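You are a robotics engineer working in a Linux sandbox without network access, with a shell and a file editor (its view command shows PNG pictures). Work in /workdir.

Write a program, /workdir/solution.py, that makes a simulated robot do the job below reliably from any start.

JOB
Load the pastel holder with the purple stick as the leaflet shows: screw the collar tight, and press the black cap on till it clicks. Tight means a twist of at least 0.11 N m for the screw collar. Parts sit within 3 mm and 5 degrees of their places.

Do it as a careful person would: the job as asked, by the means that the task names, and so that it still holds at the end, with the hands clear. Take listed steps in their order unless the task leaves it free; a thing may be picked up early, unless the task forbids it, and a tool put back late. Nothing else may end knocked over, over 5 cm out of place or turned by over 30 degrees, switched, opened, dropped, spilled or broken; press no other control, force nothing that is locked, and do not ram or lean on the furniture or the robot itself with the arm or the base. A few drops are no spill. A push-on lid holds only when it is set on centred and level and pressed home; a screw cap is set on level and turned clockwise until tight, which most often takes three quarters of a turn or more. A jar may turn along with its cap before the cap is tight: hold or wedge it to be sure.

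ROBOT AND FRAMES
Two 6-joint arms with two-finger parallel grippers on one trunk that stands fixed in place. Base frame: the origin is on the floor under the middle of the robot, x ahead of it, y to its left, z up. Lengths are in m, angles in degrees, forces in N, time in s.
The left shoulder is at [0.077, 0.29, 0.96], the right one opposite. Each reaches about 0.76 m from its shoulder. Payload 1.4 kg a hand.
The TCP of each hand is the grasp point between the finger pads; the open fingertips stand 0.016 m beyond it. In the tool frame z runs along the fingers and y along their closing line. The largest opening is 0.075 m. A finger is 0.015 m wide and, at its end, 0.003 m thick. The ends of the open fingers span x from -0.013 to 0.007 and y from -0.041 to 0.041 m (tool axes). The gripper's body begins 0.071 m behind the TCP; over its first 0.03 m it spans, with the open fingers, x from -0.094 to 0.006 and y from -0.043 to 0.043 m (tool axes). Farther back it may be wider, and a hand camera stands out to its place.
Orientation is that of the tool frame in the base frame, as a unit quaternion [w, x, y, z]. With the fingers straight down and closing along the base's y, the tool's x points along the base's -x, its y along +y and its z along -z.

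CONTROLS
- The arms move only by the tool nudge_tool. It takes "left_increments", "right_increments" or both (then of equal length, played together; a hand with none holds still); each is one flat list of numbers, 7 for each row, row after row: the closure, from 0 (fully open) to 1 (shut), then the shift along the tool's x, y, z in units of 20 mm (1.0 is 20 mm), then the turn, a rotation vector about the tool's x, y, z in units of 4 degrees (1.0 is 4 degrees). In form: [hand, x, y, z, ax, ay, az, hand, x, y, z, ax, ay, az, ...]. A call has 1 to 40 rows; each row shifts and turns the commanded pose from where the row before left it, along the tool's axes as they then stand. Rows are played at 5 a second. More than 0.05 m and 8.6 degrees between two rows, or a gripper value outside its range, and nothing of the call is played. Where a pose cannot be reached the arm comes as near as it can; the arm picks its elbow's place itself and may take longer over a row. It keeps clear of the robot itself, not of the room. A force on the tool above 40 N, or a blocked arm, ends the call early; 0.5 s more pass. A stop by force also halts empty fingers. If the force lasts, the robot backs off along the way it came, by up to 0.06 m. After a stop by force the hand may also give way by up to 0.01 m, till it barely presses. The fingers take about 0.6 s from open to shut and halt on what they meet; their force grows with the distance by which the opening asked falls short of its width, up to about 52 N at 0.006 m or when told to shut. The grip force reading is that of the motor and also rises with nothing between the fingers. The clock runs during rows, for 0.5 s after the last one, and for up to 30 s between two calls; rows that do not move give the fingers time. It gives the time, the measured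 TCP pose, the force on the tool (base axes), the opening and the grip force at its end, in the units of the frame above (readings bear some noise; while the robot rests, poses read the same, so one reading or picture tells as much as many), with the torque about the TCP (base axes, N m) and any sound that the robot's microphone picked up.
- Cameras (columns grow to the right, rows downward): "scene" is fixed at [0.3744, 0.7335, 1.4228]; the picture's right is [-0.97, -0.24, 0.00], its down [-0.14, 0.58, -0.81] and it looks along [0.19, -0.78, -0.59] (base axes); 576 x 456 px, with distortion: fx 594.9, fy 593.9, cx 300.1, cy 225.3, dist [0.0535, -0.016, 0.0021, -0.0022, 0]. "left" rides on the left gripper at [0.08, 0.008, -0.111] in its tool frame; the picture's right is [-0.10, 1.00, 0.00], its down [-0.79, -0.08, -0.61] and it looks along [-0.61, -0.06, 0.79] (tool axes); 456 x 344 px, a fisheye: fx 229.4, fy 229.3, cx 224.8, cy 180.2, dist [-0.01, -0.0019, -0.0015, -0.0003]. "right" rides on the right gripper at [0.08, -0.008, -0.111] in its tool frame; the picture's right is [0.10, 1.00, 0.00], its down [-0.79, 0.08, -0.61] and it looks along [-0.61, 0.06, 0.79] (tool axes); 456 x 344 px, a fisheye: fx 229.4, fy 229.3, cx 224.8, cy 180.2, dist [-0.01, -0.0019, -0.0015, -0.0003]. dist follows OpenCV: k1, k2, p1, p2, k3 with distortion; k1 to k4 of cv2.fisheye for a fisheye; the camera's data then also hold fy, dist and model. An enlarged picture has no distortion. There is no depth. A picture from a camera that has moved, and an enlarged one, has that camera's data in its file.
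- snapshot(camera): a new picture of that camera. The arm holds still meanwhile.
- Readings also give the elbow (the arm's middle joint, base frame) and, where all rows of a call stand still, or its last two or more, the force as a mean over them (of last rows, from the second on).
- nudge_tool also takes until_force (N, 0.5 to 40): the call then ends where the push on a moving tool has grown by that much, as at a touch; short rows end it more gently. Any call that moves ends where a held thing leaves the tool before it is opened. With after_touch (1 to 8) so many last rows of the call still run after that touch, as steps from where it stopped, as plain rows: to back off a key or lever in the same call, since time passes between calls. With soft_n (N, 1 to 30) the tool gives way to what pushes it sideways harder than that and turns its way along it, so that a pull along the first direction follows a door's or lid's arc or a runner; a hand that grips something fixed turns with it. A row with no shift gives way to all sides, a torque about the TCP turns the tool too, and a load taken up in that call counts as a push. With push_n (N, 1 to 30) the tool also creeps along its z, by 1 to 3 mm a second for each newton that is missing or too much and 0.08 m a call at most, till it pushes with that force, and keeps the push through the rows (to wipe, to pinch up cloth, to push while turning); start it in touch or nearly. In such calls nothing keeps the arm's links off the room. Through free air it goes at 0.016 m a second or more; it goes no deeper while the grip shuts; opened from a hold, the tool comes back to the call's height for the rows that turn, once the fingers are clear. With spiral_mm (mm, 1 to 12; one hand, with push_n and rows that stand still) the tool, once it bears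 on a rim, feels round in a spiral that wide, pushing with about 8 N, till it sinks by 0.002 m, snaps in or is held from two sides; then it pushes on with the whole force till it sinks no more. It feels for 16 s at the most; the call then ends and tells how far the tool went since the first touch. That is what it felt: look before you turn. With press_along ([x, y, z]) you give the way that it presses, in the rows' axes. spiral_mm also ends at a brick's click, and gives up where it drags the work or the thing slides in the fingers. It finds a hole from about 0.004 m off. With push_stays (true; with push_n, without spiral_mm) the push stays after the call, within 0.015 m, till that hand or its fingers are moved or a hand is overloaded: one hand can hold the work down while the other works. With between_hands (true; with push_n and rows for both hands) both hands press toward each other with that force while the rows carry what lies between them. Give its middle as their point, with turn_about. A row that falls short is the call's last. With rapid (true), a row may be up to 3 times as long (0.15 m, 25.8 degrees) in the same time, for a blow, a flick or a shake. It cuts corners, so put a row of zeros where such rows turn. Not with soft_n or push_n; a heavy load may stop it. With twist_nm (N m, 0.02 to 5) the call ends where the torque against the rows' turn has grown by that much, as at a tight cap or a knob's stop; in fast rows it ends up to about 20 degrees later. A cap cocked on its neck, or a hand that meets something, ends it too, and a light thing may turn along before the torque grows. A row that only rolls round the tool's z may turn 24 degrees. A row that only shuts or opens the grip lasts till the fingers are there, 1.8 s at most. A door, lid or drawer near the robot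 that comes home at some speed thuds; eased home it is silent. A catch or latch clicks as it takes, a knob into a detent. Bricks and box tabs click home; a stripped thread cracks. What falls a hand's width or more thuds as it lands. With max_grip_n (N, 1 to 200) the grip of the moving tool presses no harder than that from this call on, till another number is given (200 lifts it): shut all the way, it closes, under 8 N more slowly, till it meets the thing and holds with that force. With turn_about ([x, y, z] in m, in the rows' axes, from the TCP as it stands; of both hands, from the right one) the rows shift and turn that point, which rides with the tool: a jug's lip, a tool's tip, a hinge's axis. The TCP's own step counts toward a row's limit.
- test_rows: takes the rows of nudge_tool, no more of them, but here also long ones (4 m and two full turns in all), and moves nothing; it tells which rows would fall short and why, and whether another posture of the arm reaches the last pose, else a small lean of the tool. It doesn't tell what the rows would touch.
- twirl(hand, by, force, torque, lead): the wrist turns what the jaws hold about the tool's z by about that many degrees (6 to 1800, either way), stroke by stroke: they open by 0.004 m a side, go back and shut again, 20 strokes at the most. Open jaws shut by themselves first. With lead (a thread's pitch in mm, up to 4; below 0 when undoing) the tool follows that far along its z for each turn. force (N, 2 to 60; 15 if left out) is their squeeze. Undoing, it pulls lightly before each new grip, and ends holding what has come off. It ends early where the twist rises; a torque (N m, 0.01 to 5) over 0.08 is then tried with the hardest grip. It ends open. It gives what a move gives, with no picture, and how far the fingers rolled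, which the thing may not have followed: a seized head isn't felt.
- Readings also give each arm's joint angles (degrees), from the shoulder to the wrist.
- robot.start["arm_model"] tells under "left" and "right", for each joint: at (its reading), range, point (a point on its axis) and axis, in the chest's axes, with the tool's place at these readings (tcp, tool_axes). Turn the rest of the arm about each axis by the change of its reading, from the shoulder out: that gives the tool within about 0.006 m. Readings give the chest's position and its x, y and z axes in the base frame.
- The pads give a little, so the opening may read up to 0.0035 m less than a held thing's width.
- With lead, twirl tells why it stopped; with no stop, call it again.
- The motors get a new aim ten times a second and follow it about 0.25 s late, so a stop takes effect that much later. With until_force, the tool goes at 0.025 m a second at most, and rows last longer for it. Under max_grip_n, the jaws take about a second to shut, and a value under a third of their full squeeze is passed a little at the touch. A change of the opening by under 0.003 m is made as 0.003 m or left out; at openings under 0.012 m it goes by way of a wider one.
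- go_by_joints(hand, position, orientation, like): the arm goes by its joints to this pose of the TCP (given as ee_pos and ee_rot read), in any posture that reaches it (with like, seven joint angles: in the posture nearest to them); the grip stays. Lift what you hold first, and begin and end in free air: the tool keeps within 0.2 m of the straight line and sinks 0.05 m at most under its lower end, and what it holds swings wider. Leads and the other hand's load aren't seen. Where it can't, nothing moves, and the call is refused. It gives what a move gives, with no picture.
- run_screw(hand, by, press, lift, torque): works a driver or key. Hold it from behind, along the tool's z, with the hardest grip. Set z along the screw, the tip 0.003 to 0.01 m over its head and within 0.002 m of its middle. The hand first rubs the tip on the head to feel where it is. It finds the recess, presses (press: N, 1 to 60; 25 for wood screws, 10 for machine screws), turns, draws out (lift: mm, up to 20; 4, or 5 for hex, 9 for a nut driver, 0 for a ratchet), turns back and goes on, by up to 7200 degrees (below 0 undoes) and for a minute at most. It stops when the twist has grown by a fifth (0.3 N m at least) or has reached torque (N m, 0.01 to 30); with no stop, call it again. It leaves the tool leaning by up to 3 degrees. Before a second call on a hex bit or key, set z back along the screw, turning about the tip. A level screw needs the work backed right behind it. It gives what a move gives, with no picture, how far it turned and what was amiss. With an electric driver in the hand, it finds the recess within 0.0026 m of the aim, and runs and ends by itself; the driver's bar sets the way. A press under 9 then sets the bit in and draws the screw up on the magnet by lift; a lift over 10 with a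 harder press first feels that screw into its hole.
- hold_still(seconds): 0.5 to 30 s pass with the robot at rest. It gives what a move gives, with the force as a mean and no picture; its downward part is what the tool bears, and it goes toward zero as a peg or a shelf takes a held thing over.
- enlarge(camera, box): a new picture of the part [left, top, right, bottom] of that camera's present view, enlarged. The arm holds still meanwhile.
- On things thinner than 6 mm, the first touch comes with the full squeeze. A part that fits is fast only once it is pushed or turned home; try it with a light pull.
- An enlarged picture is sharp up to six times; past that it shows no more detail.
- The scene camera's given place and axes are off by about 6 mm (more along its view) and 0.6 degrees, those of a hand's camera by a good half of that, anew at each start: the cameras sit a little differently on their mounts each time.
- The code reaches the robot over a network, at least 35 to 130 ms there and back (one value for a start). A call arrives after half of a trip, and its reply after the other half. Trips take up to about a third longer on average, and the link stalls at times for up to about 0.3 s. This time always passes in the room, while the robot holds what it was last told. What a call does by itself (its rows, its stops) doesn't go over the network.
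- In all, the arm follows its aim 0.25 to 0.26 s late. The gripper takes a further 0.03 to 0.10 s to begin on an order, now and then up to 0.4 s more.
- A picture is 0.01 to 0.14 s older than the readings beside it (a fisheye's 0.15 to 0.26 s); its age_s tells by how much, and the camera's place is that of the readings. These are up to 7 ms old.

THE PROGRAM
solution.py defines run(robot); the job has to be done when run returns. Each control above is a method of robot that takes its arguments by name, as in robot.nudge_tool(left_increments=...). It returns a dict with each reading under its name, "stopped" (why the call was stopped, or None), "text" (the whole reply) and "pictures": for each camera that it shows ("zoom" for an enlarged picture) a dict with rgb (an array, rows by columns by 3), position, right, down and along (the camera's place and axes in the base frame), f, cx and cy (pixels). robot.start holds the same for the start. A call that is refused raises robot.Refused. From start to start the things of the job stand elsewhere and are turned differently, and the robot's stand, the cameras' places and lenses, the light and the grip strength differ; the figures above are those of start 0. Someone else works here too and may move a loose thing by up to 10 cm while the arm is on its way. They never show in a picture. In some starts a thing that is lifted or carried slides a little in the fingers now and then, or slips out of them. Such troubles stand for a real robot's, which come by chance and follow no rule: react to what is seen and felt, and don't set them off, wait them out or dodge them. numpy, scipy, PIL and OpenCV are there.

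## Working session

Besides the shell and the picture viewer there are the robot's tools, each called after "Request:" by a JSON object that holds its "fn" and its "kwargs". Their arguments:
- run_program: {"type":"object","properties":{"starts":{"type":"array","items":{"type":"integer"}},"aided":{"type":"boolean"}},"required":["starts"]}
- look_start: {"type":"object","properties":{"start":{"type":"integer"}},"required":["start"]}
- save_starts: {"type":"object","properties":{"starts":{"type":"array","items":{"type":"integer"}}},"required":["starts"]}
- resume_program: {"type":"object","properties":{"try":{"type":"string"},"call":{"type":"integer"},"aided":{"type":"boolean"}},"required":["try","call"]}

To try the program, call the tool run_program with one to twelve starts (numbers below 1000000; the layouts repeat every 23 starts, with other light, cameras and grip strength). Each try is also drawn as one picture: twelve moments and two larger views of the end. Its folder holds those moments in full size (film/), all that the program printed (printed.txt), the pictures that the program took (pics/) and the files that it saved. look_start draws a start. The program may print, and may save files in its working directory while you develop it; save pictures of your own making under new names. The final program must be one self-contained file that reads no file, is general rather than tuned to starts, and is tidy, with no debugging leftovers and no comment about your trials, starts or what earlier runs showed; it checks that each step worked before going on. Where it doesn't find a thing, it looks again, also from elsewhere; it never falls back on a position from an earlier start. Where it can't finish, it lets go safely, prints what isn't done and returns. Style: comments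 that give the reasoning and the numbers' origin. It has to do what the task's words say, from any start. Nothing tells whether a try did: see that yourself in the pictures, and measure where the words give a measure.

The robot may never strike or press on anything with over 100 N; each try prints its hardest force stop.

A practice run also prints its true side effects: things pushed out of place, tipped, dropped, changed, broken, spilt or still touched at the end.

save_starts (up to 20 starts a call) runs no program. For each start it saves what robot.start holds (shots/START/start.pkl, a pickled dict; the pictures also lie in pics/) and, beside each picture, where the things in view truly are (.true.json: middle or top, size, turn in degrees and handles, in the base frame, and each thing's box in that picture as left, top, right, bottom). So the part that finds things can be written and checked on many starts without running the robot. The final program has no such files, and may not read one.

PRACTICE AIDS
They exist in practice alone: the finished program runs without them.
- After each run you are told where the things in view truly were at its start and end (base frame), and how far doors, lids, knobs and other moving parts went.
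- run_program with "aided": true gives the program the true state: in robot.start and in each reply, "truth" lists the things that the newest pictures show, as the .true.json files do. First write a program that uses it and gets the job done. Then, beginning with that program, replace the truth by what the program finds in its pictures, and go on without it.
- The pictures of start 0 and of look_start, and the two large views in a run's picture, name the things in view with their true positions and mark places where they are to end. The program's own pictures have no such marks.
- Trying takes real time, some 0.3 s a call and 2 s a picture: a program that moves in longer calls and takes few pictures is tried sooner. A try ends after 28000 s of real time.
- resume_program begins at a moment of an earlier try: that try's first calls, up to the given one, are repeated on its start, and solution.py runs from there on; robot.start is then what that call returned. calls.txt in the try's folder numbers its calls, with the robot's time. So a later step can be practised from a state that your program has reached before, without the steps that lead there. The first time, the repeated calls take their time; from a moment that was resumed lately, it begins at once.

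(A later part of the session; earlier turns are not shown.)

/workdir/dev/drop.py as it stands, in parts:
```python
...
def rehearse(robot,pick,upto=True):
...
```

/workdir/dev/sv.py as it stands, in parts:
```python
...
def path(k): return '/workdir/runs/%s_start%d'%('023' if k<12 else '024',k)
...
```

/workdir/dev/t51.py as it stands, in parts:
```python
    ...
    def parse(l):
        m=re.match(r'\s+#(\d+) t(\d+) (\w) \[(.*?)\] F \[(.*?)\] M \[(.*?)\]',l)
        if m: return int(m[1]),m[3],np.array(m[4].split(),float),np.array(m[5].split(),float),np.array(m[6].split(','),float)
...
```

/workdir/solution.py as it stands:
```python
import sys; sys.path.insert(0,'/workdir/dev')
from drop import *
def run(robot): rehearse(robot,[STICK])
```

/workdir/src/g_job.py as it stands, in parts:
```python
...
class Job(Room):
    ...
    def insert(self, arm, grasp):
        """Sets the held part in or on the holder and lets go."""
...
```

```bash
cd /workdir && for s in 10 11 12 13 14 15 16 17 18 19; do echo "== $s" $(grep -A1 DROPPED runs/047_start$s/log.txt | tail -1 | grep -o "stick[^|]*|"); sed -n '/DROPPED/,$p' runs/047_start$s/log.txt | grep -E "^(< plan|> plan|PRINT|< sits|< search|  REC)|STOP" | cut -c1-110 | grep -vE "sits False|not in the fingers|plan \(inf" | awk '{printf "%s ;; ", $0} END {print ""}' | cut -c1-700; done; grep -B6 DROPPED runs/047_start18/log.txt | cut -c1-250
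```

```text
== 10 stick [452. 128. 764.] y-105 t69 |
  REC 35 (25.1634, 0.4491, stick[456.5 131.8 760.3][-93.9  11.2 -32.4]) ;; < search None cpu 4.2 ;;   REC 36 (133.0025, 0.8336, stick[452.8 130.6 764.9][-92.7  11.8 -35.7]) ;; < search None cpu 5.1 ;; > plan stick[452.9 130.6 764.8][ 92.7 -11.8  35.7] True False #234 ;; < plan (4.6111, left, T[-11.7   2.1  14.4] z[ 97.6 -17.2  13.1] x[ 12.9  -2.3 -99.1], T[ 0.  11.9 14.4] z[ -0. ;;   REC 39 (137.2752, 0.8456, stick[405.  211.2 754.1][-2.1 99.9  2.6]) ;; > plan stick[404.4 212.1 755. ][   0.4 -100.     0. ] True False #267 ;; < plan (1.1811, left, T[ 0.  11.9 17.6] z[ -0.  -99.1 -13.1] x[  0.   13.1 -99.1], T[-7.6  9.1 17.6] z[ 63.7 - ;; < sits True cpu 1.1 ;; 
== 11 stick [503. -44. 755.] y-64 t90 |
  REC 40 (114.5962, 0.8733, stick[502.5 -36.7 756.7][-90.  -43.6  -0.4]) ;; < search None cpu 4.9 ;; > plan stick[503.5 -36.3 755. ][-90.  -43.6  -0. ] True False #210 ;; > plan stick[503.5 -36.3 755. ][-90.  -43.6  -0. ] True True #210 ;; < plan (4.5461, right, T[  9.6   5.5 -11.4] z[-80.  -46.2 -38.3] x[-33.1 -19.1  92.4], T[  0.   11.1 -11.4] z[ ;;   REC 43 (139.7687, 0.8582, stick[354.4  86.5 754.2][   0.9 -100.     0.1]) ;; > plan stick[354.   86.8 755. ][   1. -100.    0.] True False #250 ;; < plan (1.1166, left, T[ 0.  11.9 17.6] z[ -0.  -99.1 -13.1] x[  0.   13.1 -99.1], T[-9.1  7.6 17.6] z[ 75.9 - ;; < sits True cpu 2.4 ;; 
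== 12 stick [432. 200. 755.] y99 t90 |
  REC 40 (109.7687, 0.7463, stick[424.4 210.6 754.4][-98.5 -17.5  -0.7]) ;; < search None cpu 4.6 ;; > plan stick[424.2 210.7 754.9][-98.5 -17.4  -0.1] True False #259 ;; > plan stick[424.2 210.7 754.9][-98.5 -17.4  -0.1] True True #259 ;; < plan (1.8093, left, T[ 8.4  1.5 24.5] z[-69.6 -12.3 -70.7] x[-69.6 -12.3  70.7], T[-2.9 -8.  24.5] z[ 24.2   ;;   REC 43 (114.3747, 0.7542, stick[398.4 189.2 774.6][ -0.8   0.  100. ]) ;; > plan stick[398.2 189.3 775.5][ -0.2  -0.  100. ] True False #297 ;; < plan (0.0016, left, T[-4.6  1.7 22.3] z[ 57.2 -20.8 -79.3] x[-74.6  27.1 -60.9], T[-4.2  2.4 22.3] z[ 52.7 - ;; < sits True cpu 1.1 ;; 
== 13 stick [542. 171. 755.] y56 t90 |
  REC 35 (144.9564, 0.8733, stick[550.3 176.4 755.8][-82.4  56.6  -0.4]) ;; < search None cpu 4.7 ;; > plan stick[550.6 176.3 755. ][-82.5  56.6  -0. ] True False #218 ;; > plan stick[550.6 176.3 755. ][-82.5  56.6  -0. ] True True #218 ;; < plan (3.8788, left, T[10.3 -5.9 17.6] z[-85.9  49.6 -13.1] x[-11.3   6.5  99.1], T[ -0.  -11.9  17.6] z[  0. ;;   REC 38 (129.5978, 0.8213, stick[409.9 267.1 754.3][   0.4 -100.     0.4]) ;; > plan stick[409.5 267.2 755. ][   0.6 -100.     0. ] True False #256 ;; < plan (1.0621, left, T[ 0.  11.6 19.1] z[ -0.  -96.6 -25.9] x[  0.   25.9 -96.6], T[-10.    5.8  19.1] z[ 83. ;; < sits True cpu 1.9 ;; 
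== 14 stick [331. 229. 755.] y146 t90 |
  REC 35 (113.6095, 0.7601, stick[334.4 226.8 753.9][-54.1 -84.1  -0.7]) ;; < search None cpu 4.4 ;; > plan stick[333.9 227.  755. ][-54.4 -83.9   0. ] True False #202 ;; < plan (0.8287, left, T[ 3.6  9.8 22. ] z[-29.6 -81.4 -50. ] x[ 17.1  47.  -86.6], T[-9.   5.2 22. ] z[ 75.  - ;; < sits True cpu 0.6 ;; 
== 15 stick [440. 89. 775.] y81 t0 |
  REC 40 (105.9692, 0.7244, stick[429.4 107.1 774.7][   0.5    0.1 -100. ]) ;; < search None cpu 4.5 ;; > plan stick[429.3 107.3 775.5][ -0.1  -0.1 100. ] True False #250 ;; < plan (0.0015, right, T[-3.1 -3.7 22.3] z[ 39.1  46.6 -79.3] x[-51.  -60.8 -60.9], T[-4.2 -2.4 22.3] z[ 52.7  ;; < sits True cpu 1.1 ;; 
== 16 stick [333. 236. 755.] y-27 t90 |
  REC 40 (128.6125, 0.8143, stick[336.6 252.9 754.2][46.3 88.6  1.4]) ;; < search None cpu 6.2 ;; > plan stick[336.2 252.9 755. ][-47.  -88.3  -0.1] True False #293 ;; < plan (0.8483, left, T[ 3.6  9.8 22. ] z[-29.6 -81.4 -50. ] x[ 17.1  47.  -86.6], T[-9.   5.2 22. ] z[ 75.  - ;; < sits True cpu 0.8 ;; 
== 17 stick [541. 209. 755.] y109 t90 |
  REC 40 (121.6952, 0.7878, stick[551.7 200.9 755.6][-94.6 -32.4  -0.2]) ;; < search None cpu 4.4 ;; > plan stick[552.  200.9 754.9][-94.6 -32.4  -0. ] True False #205 ;; < plan (4.8201, left, T[11.3  4.1 16. ] z[-94.  -34.2  -0. ] x[ -0.  -0. 100.], T[ -0. -12.  16.] z[  0. 100.  ;;   REC 43 (148.2449, 0.8833, stick[411.9 171.1 753.2][   1.8 -100.    -2.1]) ;; > plan stick[410.9 171.3 755. ][   0.6 -100.    -0. ] True False #239 ;; < plan (1.1617, left, T[ 0.  11.9 17.6] z[ -0.  -99.1 -13.1] x[  0.   13.1 -99.1], T[-7.6  9.1 17.6] z[ 63.7 - ;; < sits True cpu 0.7 ;; 
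== 18 stick [ -8125. 15189. -59998.] y-125 t86 |
< search None cpu 3.2 ;; < search None cpu 3.9 ;; < search None cpu 4.8 ;; PRINT the purple stick is nowhere to be seen ;; < search None cpu 4.0 ;; < search None cpu 5.0 ;; < search None cpu 6.1 ;; PRINT the purple stick is nowhere to be seen ;; < search None cpu 4.1 ;; < search None cpu 4.9 ;; < search None cpu 6.1 ;; 
== 19 stick [501. 57. 769.] y94 t90 |
  REC 40 (5.5661, 0.3874, stick[527.6  58.  751.8][-99.9  -4.6   0.8]) ;;   REC 41 (172.8555, 0.8453, cap[ 437.  -318.8  753.2][ 46.7 -88.4   0.2]) ;; < search None cpu 6.3 ;;   REC 42 (29.0010, 0.5748, stick[521.7  44.  754.9][99.8  5.7 -0.6]) ;; < search None cpu 5.1 ;;   REC 43 (19.1514, 0.6746, stick[509.8  34.  756. ][ 2.  99.8 -5.2]) ;; < search None cpu 7.3 ;; PRINT the purple stick is nowhere to be seen ;;   REC 52 (19.6850, 0.5154, stick[517.6  40.9 755.9][99.8  5.8 -0. ]) ;; < search None cpu 5.8 ;;   REC 53 (28.5925, 0.5716, stick[523.1  43.4 753.7][-99.8  -5.5   1. ]) ;; < search None cpu 7.0 ;;   REC 54 (109.4660, 0.8080, stick[510.9  52.9 768.3][-99.9  -5.2   0.1]) ;; < search 
   #132 t200 r [461.7  61.9 835.8] F [ 1.   1.4 -0.9] M [0.03, 0.01, 0.05] op 13/13  
< take None cpu 0.4
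   #133 t203 r [465.4   7.6 859.6] F [1.2 0.  0.7] M [-0.04, 0.03, -0.06] op 13/12  
   #134 t205 r [465.2   6.8 858.1] F [-1.7 -0.7 -0.9] M [-0.02, -0.02, 0.02] op 13/13  
   #135 t206 r [465.    6.2 857.9] F [-2.2 -1.4 -0.6] M [-0.03, -0.07, 0.02] op 25/0  
   #136 t209 r [464.5   5.9 857.9] F [-1.5 -0.6 -0.3] M [0.0, 0.03, -0.02] op 0/27  {'heard': 'crash'}
DROPPED purple stick
```

View /workdir/runs/047_start18/film.png

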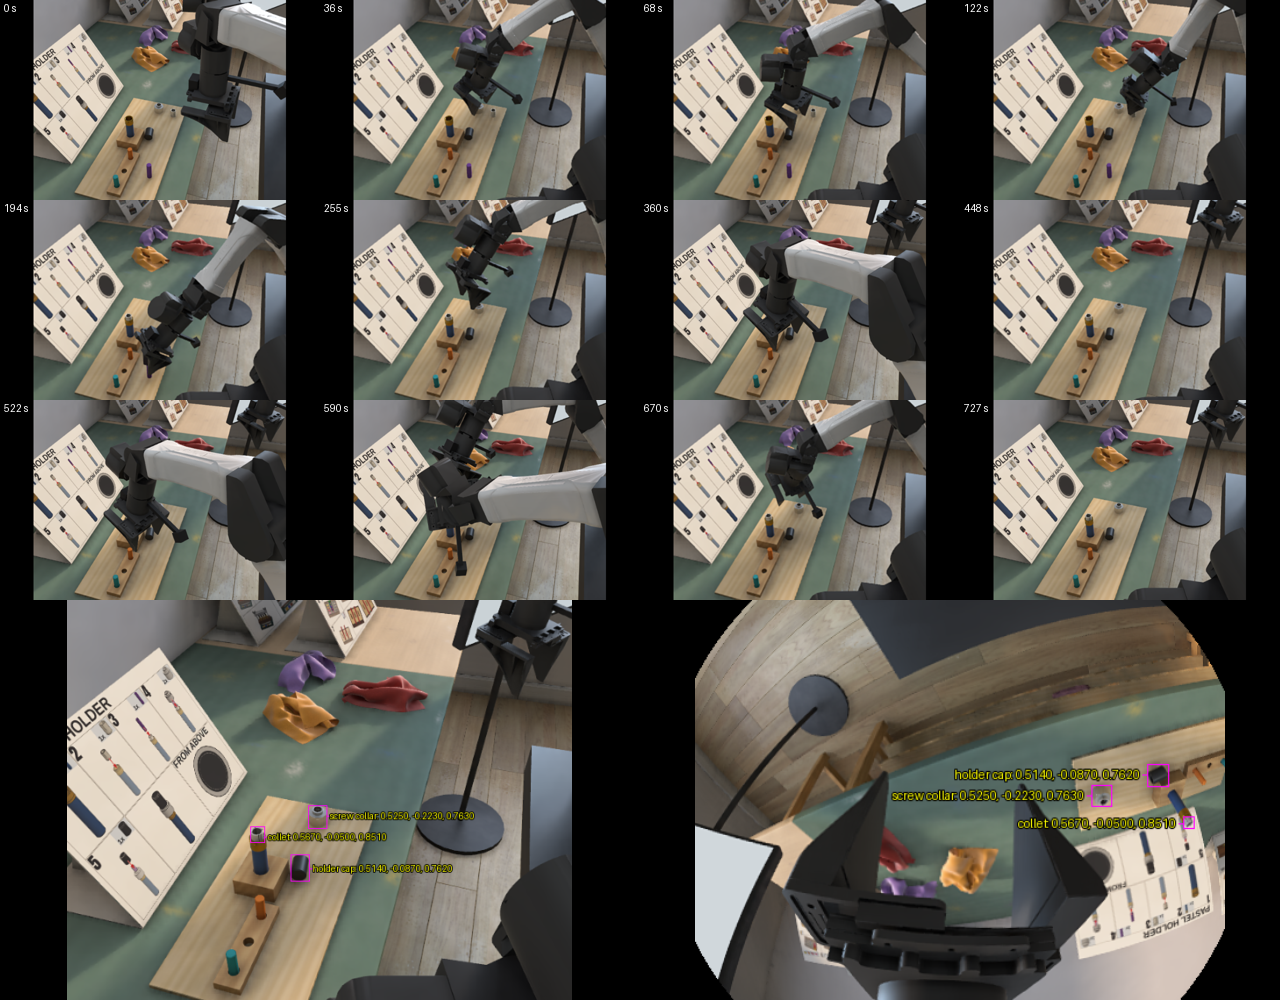

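```bash
cd /workdir && python3 dev/build.py && cp dev/built.py solution.py && cp dev/built.py dev/final_v2.py && python3 -c "import ast;ast.parse(open('solution.py').read())" && wc -l solution.py && awk 'length>120' solution.py | wc -l
```

```text
unused ['_']
undefined {'cv2', 'block_diag', 'trouble', 'Rotation', 'np', 'ConvexHull', 'reason'}
local unused follow {'command'}
lines 2293 long []
2293 solution.py
0
```

Request:
{"fn": "run_program", "kwargs": {"starts": [116,117,118,119,120,121,122,123,136,138,159,161]}}

```text
start 116: the program ran to its end; ended at 897 s after 505 calls; force stops 0; side effects: none; picture: runs/048_start116/film.png
truly, at the start (base frame, m): collet middle [0.39, -0.039, 0.762], turned 70.0 degrees; purple pastel stick middle [0.488, 0.288, 0.775], turned 94.0 degrees; screw collar middle [0.344, 0.058, 0.763], turned 62.0 degrees; holder cap middle [0.42, -0.149, 0.754], turned -132.0 degrees; orange pastel stick middle [0.437, 0.175, 0.775], turned -90.0 degrees; holder barrel middle [0.467, 0.1, 0.8], turned -90.0 degrees; teal pastel stick middle [0.437, 0.275, 0.775], turned -90.0 degrees; loading board middle [0.437, 0.1, 0.76], turned -90.0 degrees; red duster middle [0.419, -0.603, 0.754], its own corners [[0.502, -0.542, 0.741], [0.498, -0.656, 0.741], [0.428, -0.717, 0.741], [0.298, -0.573, 0.741]], 42% lying open; orange duster middle [0.599, -0.439, 0.755], its own corners [[0.618, -0.413, 0.741], [0.629, -0.497, 0.741], [0.558, -0.39, 0.741], [0.543, -0.328, 0.741]], 35% lying open
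truly, at the end (base frame, m): screw collar middle [0.467, 0.1, 0.861], turned -143.0 degrees; holder cap middle [0.467, 0.1, 0.887], turned 166.0 degrees; teal pastel stick middle [0.437, 0.275, 0.775], turned -90.0 degrees; orange pastel stick middle [0.437, 0.175, 0.775], turned -90.0 degrees; red duster middle [0.419, -0.603, 0.754], its own corners [[0.502, -0.542, 0.741], [0.498, -0.656, 0.741], [0.428, -0.717, 0.741], [0.298, -0.573, 0.741]], 42% lying open; holder barrel middle [0.467, 0.1, 0.8], turned 54.0 degrees; loading board middle [0.437, 0.1, 0.76], turned -90.0 degrees; orange duster middle [0.599, -0.439, 0.755], its own corners [[0.618, -0.413, 0.741], [0.629, -0.497, 0.741], [0.558, -0.39, 0.741], [0.543, -0.328, 0.741]], 35% lying open
the right arm finds no clear way, at [ 0.256 -0.177  0.858]

start 117: the program ran to its end; ended at 849 s after 494 calls; force stops 0; side effects: none; picture: runs/048_start117/film.png
truly, at the start (base frame, m): collet middle [0.44, -0.296, 0.754], turned 147.0 degrees; purple pastel stick middle [0.449, 0.109, 0.775], turned 121.0 degrees; screw collar middle [0.415, -0.187, 0.763], turned -74.0 degrees; holder cap middle [0.508, -0.259, 0.762], turned 49.0 degrees; orange pastel stick middle [0.487, 0.025, 0.775], turned -90.0 degrees; holder barrel middle [0.517, -0.05, 0.8], turned -90.0 degrees; teal pastel stick middle [0.487, 0.125, 0.775], turned -90.0 degrees; loading board middle [0.487, -0.05, 0.76], turned -90.0 degrees
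truly, at the end (base frame, m): screw collar middle [0.518, -0.05, 0.861], turned 120.0 degrees; holder cap middle [0.518, -0.05, 0.887], turned -142.0 degrees; yellow painting shirt middle [0.472, 0.585, 0.764], its own corners (two of the hem, then the upper outer ends) [[0.447, 0.612, 0.741], [0.434, 0.564, 0.742], [0.496, 0.494, 0.741], [0.377, 0.663, 0.743]], the middle of its top edge [0.474, 0.626, 0.741], 25% lying open; teal pastel stick middle [0.487, 0.126, 0.775], turned -90.0 degrees

start 118: the program ran to its end; ended at 791 s after 456 calls; force stops 0; side effects: none; picture: runs/048_start118/film.png
truly, at the start (base frame, m): collet middle [0.475, -0.028, 0.762], turned -131.0 degrees; purple pastel stick middle [0.391, 0.175, 0.775], turned 81.0 degrees; screw collar middle [0.483, -0.09, 0.763], turned 124.0 degrees; holder cap middle [0.567, -0.114, 0.762], turned -97.0 degrees; orange pastel stick middle [0.487, 0.125, 0.775], turned -90.0 degrees; holder barrel middle [0.517, 0.05, 0.8], turned -90.0 degrees; teal pastel stick middle [0.487, 0.225, 0.775], turned -90.0 degrees; loading board middle [0.487, 0.05, 0.76], turned -90.0 degrees
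truly, at the end (base frame, m): screw collar middle [0.517, 0.05, 0.861], turned -67.0 degrees; holder cap middle [0.517, 0.05, 0.887], turned -151.0 degrees; teal pastel stick middle [0.488, 0.225, 0.775], turned -90.0 degrees; orange pastel stick middle [0.488, 0.125, 0.775], turned -90.0 degrees
the collet is no longer where it was

start 119: the program ran to its end; ended at 777 s after 434 calls; force stops 0; side effects: none; picture: runs/048_start119/film.png
truly, at the start (base frame, m): collet middle [0.467, 0.023, 0.762], turned 132.0 degrees; purple pastel stick middle [0.437, 0.2, 0.775], turned -143.0 degrees; screw collar middle [0.624, -0.03, 0.756], turned -91.0 degrees; holder cap middle [0.393, -0.01, 0.762], turned 42.0 degrees; orange pastel stick middle [0.487, 0.125, 0.775], turned -90.0 degrees; teal pastel stick middle [0.487, 0.225, 0.775], turned -90.0 degrees; holder barrel middle [0.517, 0.05, 0.8], turned -90.0 degrees; loading board middle [0.487, 0.05, 0.76], turned -90.0 degrees
truly, at the end (base frame, m): screw collar middle [0.517, 0.05, 0.861], turned -23.0 degrees; holder cap middle [0.517, 0.05, 0.887], turned -94.0 degrees; teal pastel stick middle [0.487, 0.225, 0.775], turned -90.0 degrees; orange pastel stick middle [0.487, 0.125, 0.775], turned -90.0 degrees

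start 120: the program ran to its end; ended at 782 s after 458 calls; force stops 0; side effects: none; picture: runs/048_start120/film.png
truly, at the start (base frame, m): collet middle [0.406, -0.128, 0.762], turned -86.0 degrees; purple pastel stick middle [0.537, 0.09, 0.775], turned -108.0 degrees; screw collar middle [0.538, -0.064, 0.763], turned 100.0 degrees; holder cap middle [0.439, -0.081, 0.762], turned 34.0 degrees; orange pastel stick middle [0.487, 0.075, 0.775], turned -90.0 degrees; holder barrel middle [0.517, 0.0, 0.8], turned -90.0 degrees; teal pastel stick middle [0.487, 0.175, 0.775], turned -90.0 degrees; loading board middle [0.487, 0.0, 0.76], turned -90.0 degrees
truly, at the end (base frame, m): screw collar middle [0.517, 0.0, 0.861], turned -130.0 degrees; holder cap middle [0.517, 0.0, 0.887], turned -179.0 degrees; teal pastel stick middle [0.488, 0.175, 0.775], turned -90.0 degrees; yellow painting shirt middle [0.471, 0.635, 0.764], its own corners (two of the hem, then the upper outer ends) [[0.447, 0.662, 0.741], [0.434, 0.614, 0.742], [0.496, 0.544, 0.741], [0.376, 0.713, 0.743]], the middle of its top edge [0.474, 0.676, 0.741], 25% lying open
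the right arm finds no clear way, at [ 0.45  -0.049  0.941]

start 121: the program ran to its end; ended at 778 s after 452 calls; force stops 0; side effects: none; picture: runs/048_start121/film.png
truly, at the start (base frame, m): collet middle [0.448, -0.153, 0.762], turned 146.0 degrees; purple pastel stick middle [0.5, 0.043, 0.775], turned -117.0 degrees; screw collar middle [0.525, -0.157, 0.763], turned -28.0 degrees; holder cap middle [0.495, -0.27, 0.762], turned -163.0 degrees; teal pastel stick middle [0.537, 0.075, 0.775], turned -90.0 degrees; holder barrel middle [0.567, -0.1, 0.8], turned -90.0 degrees; orange pastel stick middle [0.537, -0.025, 0.775], turned -90.0 degrees; loading board middle [0.537, -0.1, 0.76], turned -90.0 degrees
truly, at the end (base frame, m): screw collar middle [0.568, -0.1, 0.861], turned 144.0 degrees; holder cap middle [0.568, -0.1, 0.887], turned -76.0 degrees

start 122: the program ran to its end; ended at 804 s after 477 calls; force stops 0; side effects: none; picture: runs/048_start122/film.png
truly, at the start (base frame, m): collet middle [0.52, -0.161, 0.762], turned -56.0 degrees; purple pastel stick middle [0.447, 0.054, 0.775], turned 62.0 degrees; screw collar middle [0.505, -0.11, 0.763], turned -38.0 degrees; holder cap middle [0.399, -0.181, 0.754], turned 176.0 degrees; holder barrel middle [0.567, -0.1, 0.8], turned -90.0 degrees; teal pastel stick middle [0.537, 0.075, 0.775], turned -90.0 degrees; orange pastel stick middle [0.537, -0.025, 0.775], turned -90.0 degrees; loading board middle [0.537, -0.1, 0.76], turned -90.0 degrees
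truly, at the end (base frame, m): screw collar middle [0.568, -0.1, 0.861], turned 145.0 degrees; holder cap middle [0.568, -0.1, 0.887], turned -73.0 degrees; yellow painting shirt middle [0.522, 0.535, 0.764], its own corners (two of the hem, then the upper outer ends) [[0.497, 0.562, 0.741], [0.484, 0.514, 0.742], [0.546, 0.444, 0.741], [0.427, 0.613, 0.743]], the middle of its top edge [0.524, 0.576, 0.741], 25% lying open
the right arm was stopped (stopped in row 6 (right hand): the held thing left the tool; the commanded pose is now the measured one), at [ 0.397 -0.185  0.808]

start 123: the program ran to its end; ended at 825 s after 458 calls; force stops 0; side effects: none; picture: runs/048_start123/film.png
truly, at the start (base frame, m): collet middle [0.399, -0.147, 0.75], turned 90.0 degrees; purple pastel stick middle [0.468, 0.147, 0.775], turned 60.0 degrees; screw collar middle [0.439, -0.037, 0.763], turned 7.0 degrees; holder cap middle [0.51, -0.123, 0.762], turned -27.0 degrees; holder barrel middle [0.567, 0.0, 0.8], turned -90.0 degrees; orange pastel stick middle [0.537, 0.075, 0.775], turned -90.0 degrees; teal pastel stick middle [0.537, 0.175, 0.775], turned -90.0 degrees; loading board middle [0.537, 0.0, 0.76], turned -90.0 degrees
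truly, at the end (base frame, m): screw collar middle [0.568, 0.0, 0.861], turned -118.0 degrees; holder cap middle [0.568, 0.0, 0.887], turned -122.0 degrees; teal pastel stick middle [0.537, 0.175, 0.775], turned -90.0 degrees

start 136: the program ran to its end; ended at 743 s after 418 calls; force stops 0; side effects: none; picture: runs/048_start136/film.png
truly, at the start (base frame, m): collet middle [0.553, -0.121, 0.762], turned -45.0 degrees; purple pastel stick middle [0.508, 0.164, 0.775], turned 144.0 degrees; screw collar middle [0.522, -0.21, 0.763], turned 84.0 degrees; holder cap middle [0.407, -0.103, 0.754], turned 143.0 degrees; teal pastel stick middle [0.537, 0.175, 0.775], turned -90.0 degrees; orange pastel stick middle [0.537, 0.075, 0.775], turned -90.0 degrees; holder barrel middle [0.567, 0.0, 0.8], turned -90.0 degrees; loading board middle [0.537, 0.0, 0.76], turned -90.0 degrees
truly, at the end (base frame, m): screw collar middle [0.568, 0.0, 0.861], turned -75.0 degrees; holder cap middle [0.568, 0.0, 0.887], turned -134.0 degrees; teal pastel stick middle [0.537, 0.175, 0.775], turned -90.0 degrees

start 138: the program ran to its end; ended at 774 s after 448 calls; force stops 0; side effects: none; picture: runs/048_start138/film.png
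truly, at the start (base frame, m): collet middle [0.523, 0.067, 0.762], turned -34.0 degrees; purple pastel stick middle [0.651, 0.21, 0.775], turned -68.0 degrees; screw collar middle [0.517, -0.136, 0.76], turned -56.0 degrees; holder cap middle [0.482, -0.055, 0.762], turned -81.0 degrees; orange pastel stick middle [0.587, 0.175, 0.775], turned -90.0 degrees; teal pastel stick middle [0.587, 0.275, 0.775], turned -90.0 degrees; holder barrel middle [0.617, 0.1, 0.8], turned -90.0 degrees; loading board middle [0.587, 0.1, 0.76], turned -90.0 degrees; red duster middle [0.569, -0.603, 0.754], its own corners [[0.652, -0.542, 0.741], [0.648, -0.656, 0.741], [0.578, -0.717, 0.741], [0.448, -0.573, 0.741]], 42% lying open
truly, at the end (base frame, m): screw collar middle [0.617, 0.1, 0.861], turned 166.0 degrees; holder cap middle [0.617, 0.1, 0.887], turned -157.0 degrees; teal pastel stick middle [0.588, 0.275, 0.775], turned -90.0 degrees

start 159: the program ran to its end; ended at 820 s after 474 calls; force stops 0; side effects: none; picture: runs/048_start159/film.png
truly, at the start (base frame, m): collet middle [0.553, -0.121, 0.762], turned -45.0 degrees; purple pastel stick middle [0.508, 0.164, 0.775], turned 144.0 degrees; screw collar middle [0.522, -0.21, 0.763], turned 84.0 degrees; holder cap middle [0.407, -0.103, 0.754], turned 143.0 degrees; orange pastel stick middle [0.537, 0.075, 0.775], turned -90.0 degrees; holder barrel middle [0.567, 0.0, 0.8], turned -90.0 degrees; teal pastel stick middle [0.537, 0.175, 0.775], turned -90.0 degrees; loading board middle [0.537, 0.0, 0.76], turned -90.0 degrees
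truly, at the end (base frame, m): screw collar middle [0.567, 0.001, 0.861], turned -25.0 degrees; holder cap middle [0.567, 0.001, 0.887], turned 108.0 degrees; teal pastel stick middle [0.537, 0.176, 0.775], turned -90.0 degrees
the right arm was stopped (stopped in row 8 (right hand): the held thing left the tool; the commanded pose is now the measured one), at [ 0.404 -0.087  0.805]

start 161: the program ran to its end; ended at 722 s after 407 calls; force stops 0; side effects: none; picture: runs/048_start161/film.png
truly, at the start (base frame, m): collet middle [0.523, 0.067, 0.762], turned -34.0 degrees; purple pastel stick middle [0.651, 0.21, 0.775], turned -68.0 degrees; screw collar middle [0.517, -0.136, 0.76], turned -56.0 degrees; holder cap middle [0.482, -0.055, 0.762], turned -81.0 degrees; orange pastel stick middle [0.587, 0.175, 0.775], turned -90.0 degrees; holder barrel middle [0.617, 0.1, 0.8], turned -90.0 degrees; teal pastel stick middle [0.587, 0.275, 0.775], turned -90.0 degrees; loading board middle [0.587, 0.1, 0.76], turned -90.0 degrees; red duster middle [0.569, -0.603, 0.754], its own corners [[0.652, -0.542, 0.741], [0.648, -0.656, 0.741], [0.578, -0.717, 0.741], [0.448, -0.573, 0.741]], 42% lying open
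truly, at the end (base frame, m): screw collar middle [0.617, 0.1, 0.861], turned -165.0 degrees; holder cap middle [0.617, 0.1, 0.887], turned -153.0 degrees
```

```bash
cd /workdir && cat dev/t89.py && python3 dev/t89.py 048 ; ls runs/048_start122; head -5 runs/048_start122/calls.txt; grep -n "left the tool" runs/048_start122/calls.txt runs/048_start159/calls.txt | cut -c1-250
```

```text
import sys,glob,os,cv2,numpy as np,re
cols=[]
for d in sorted(glob.glob('/workdir/runs/%s_*'%sys.argv[1]),key=lambda d:int(d.split('start')[1])):
    z=sorted(int(os.path.basename(f).split('_')[0]) for f in glob.glob(d+'/pics/*_zoom.png'))
    g=int(np.argmax(np.diff(z)))   # the screwing has no enlarged pictures
    pairs=[a for a,b in zip(z,z[1:]) if b==a+1]
    # the first pair of the collar's insertion: walk back from the screwing to a gap with a single zoom
    k=g
    while k>1 and (z[k] in pairs or z[k]-1 in pairs): k-=1
    pick=[z[k+1],z[g+1],z[-1]]
    ims=[cv2.resize(cv2.imread(d+'/pics/%03d_zoom.png'%n),(250,250)) for n in pick]
    cv2.putText(ims[0],d.split('start')[1],(4,22),0,.7,(0,0,255),2); cols.append(np.vstack(ims))
while len(cols)%6: cols.append(cols[0]*0)
cv2.imwrite('/workdir/dev/out/m.png',np.vstack([np.hstack(cols[i:i+6]) for i in range(0,len(cols),6)]))
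calls.txt
film
film.png
pics
printed.txt
solution.py
1 0.1 s snapshot
2 0.9 s snapshot
3 4.6 s nudge_tool
4 5.3 s go_by_joints
5 7.9 s nudge_tool
```

View /workdir/dev/out/m.png

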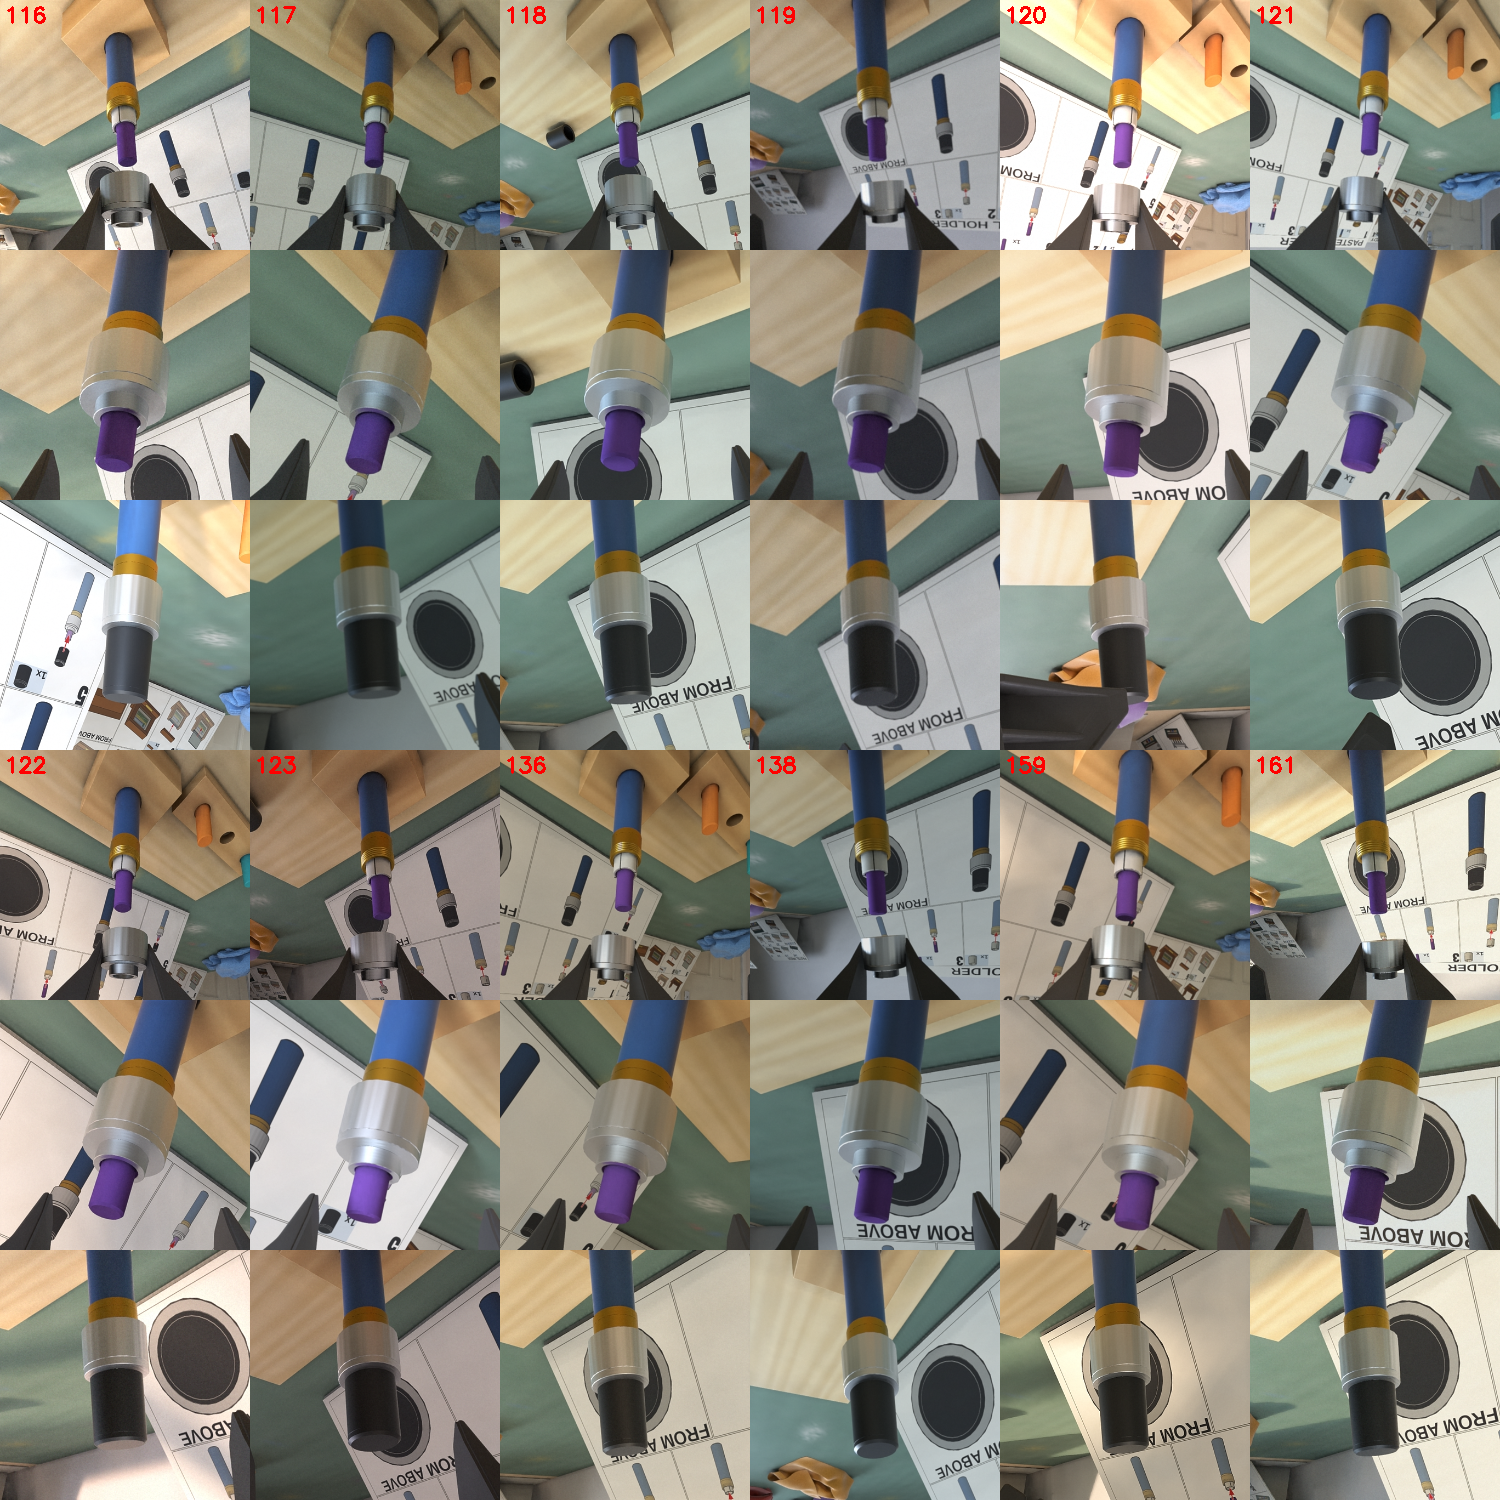

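```bash
cd /workdir && cat > solution.py <<'EOF'
import sys; sys.path.insert(0,'/workdir/dev')
from drop import *
def run(robot): rehearse(robot,[COLLET,COLLET,COLLAR,COLLAR,CAP])
EOF
```

```text
(no output)
```

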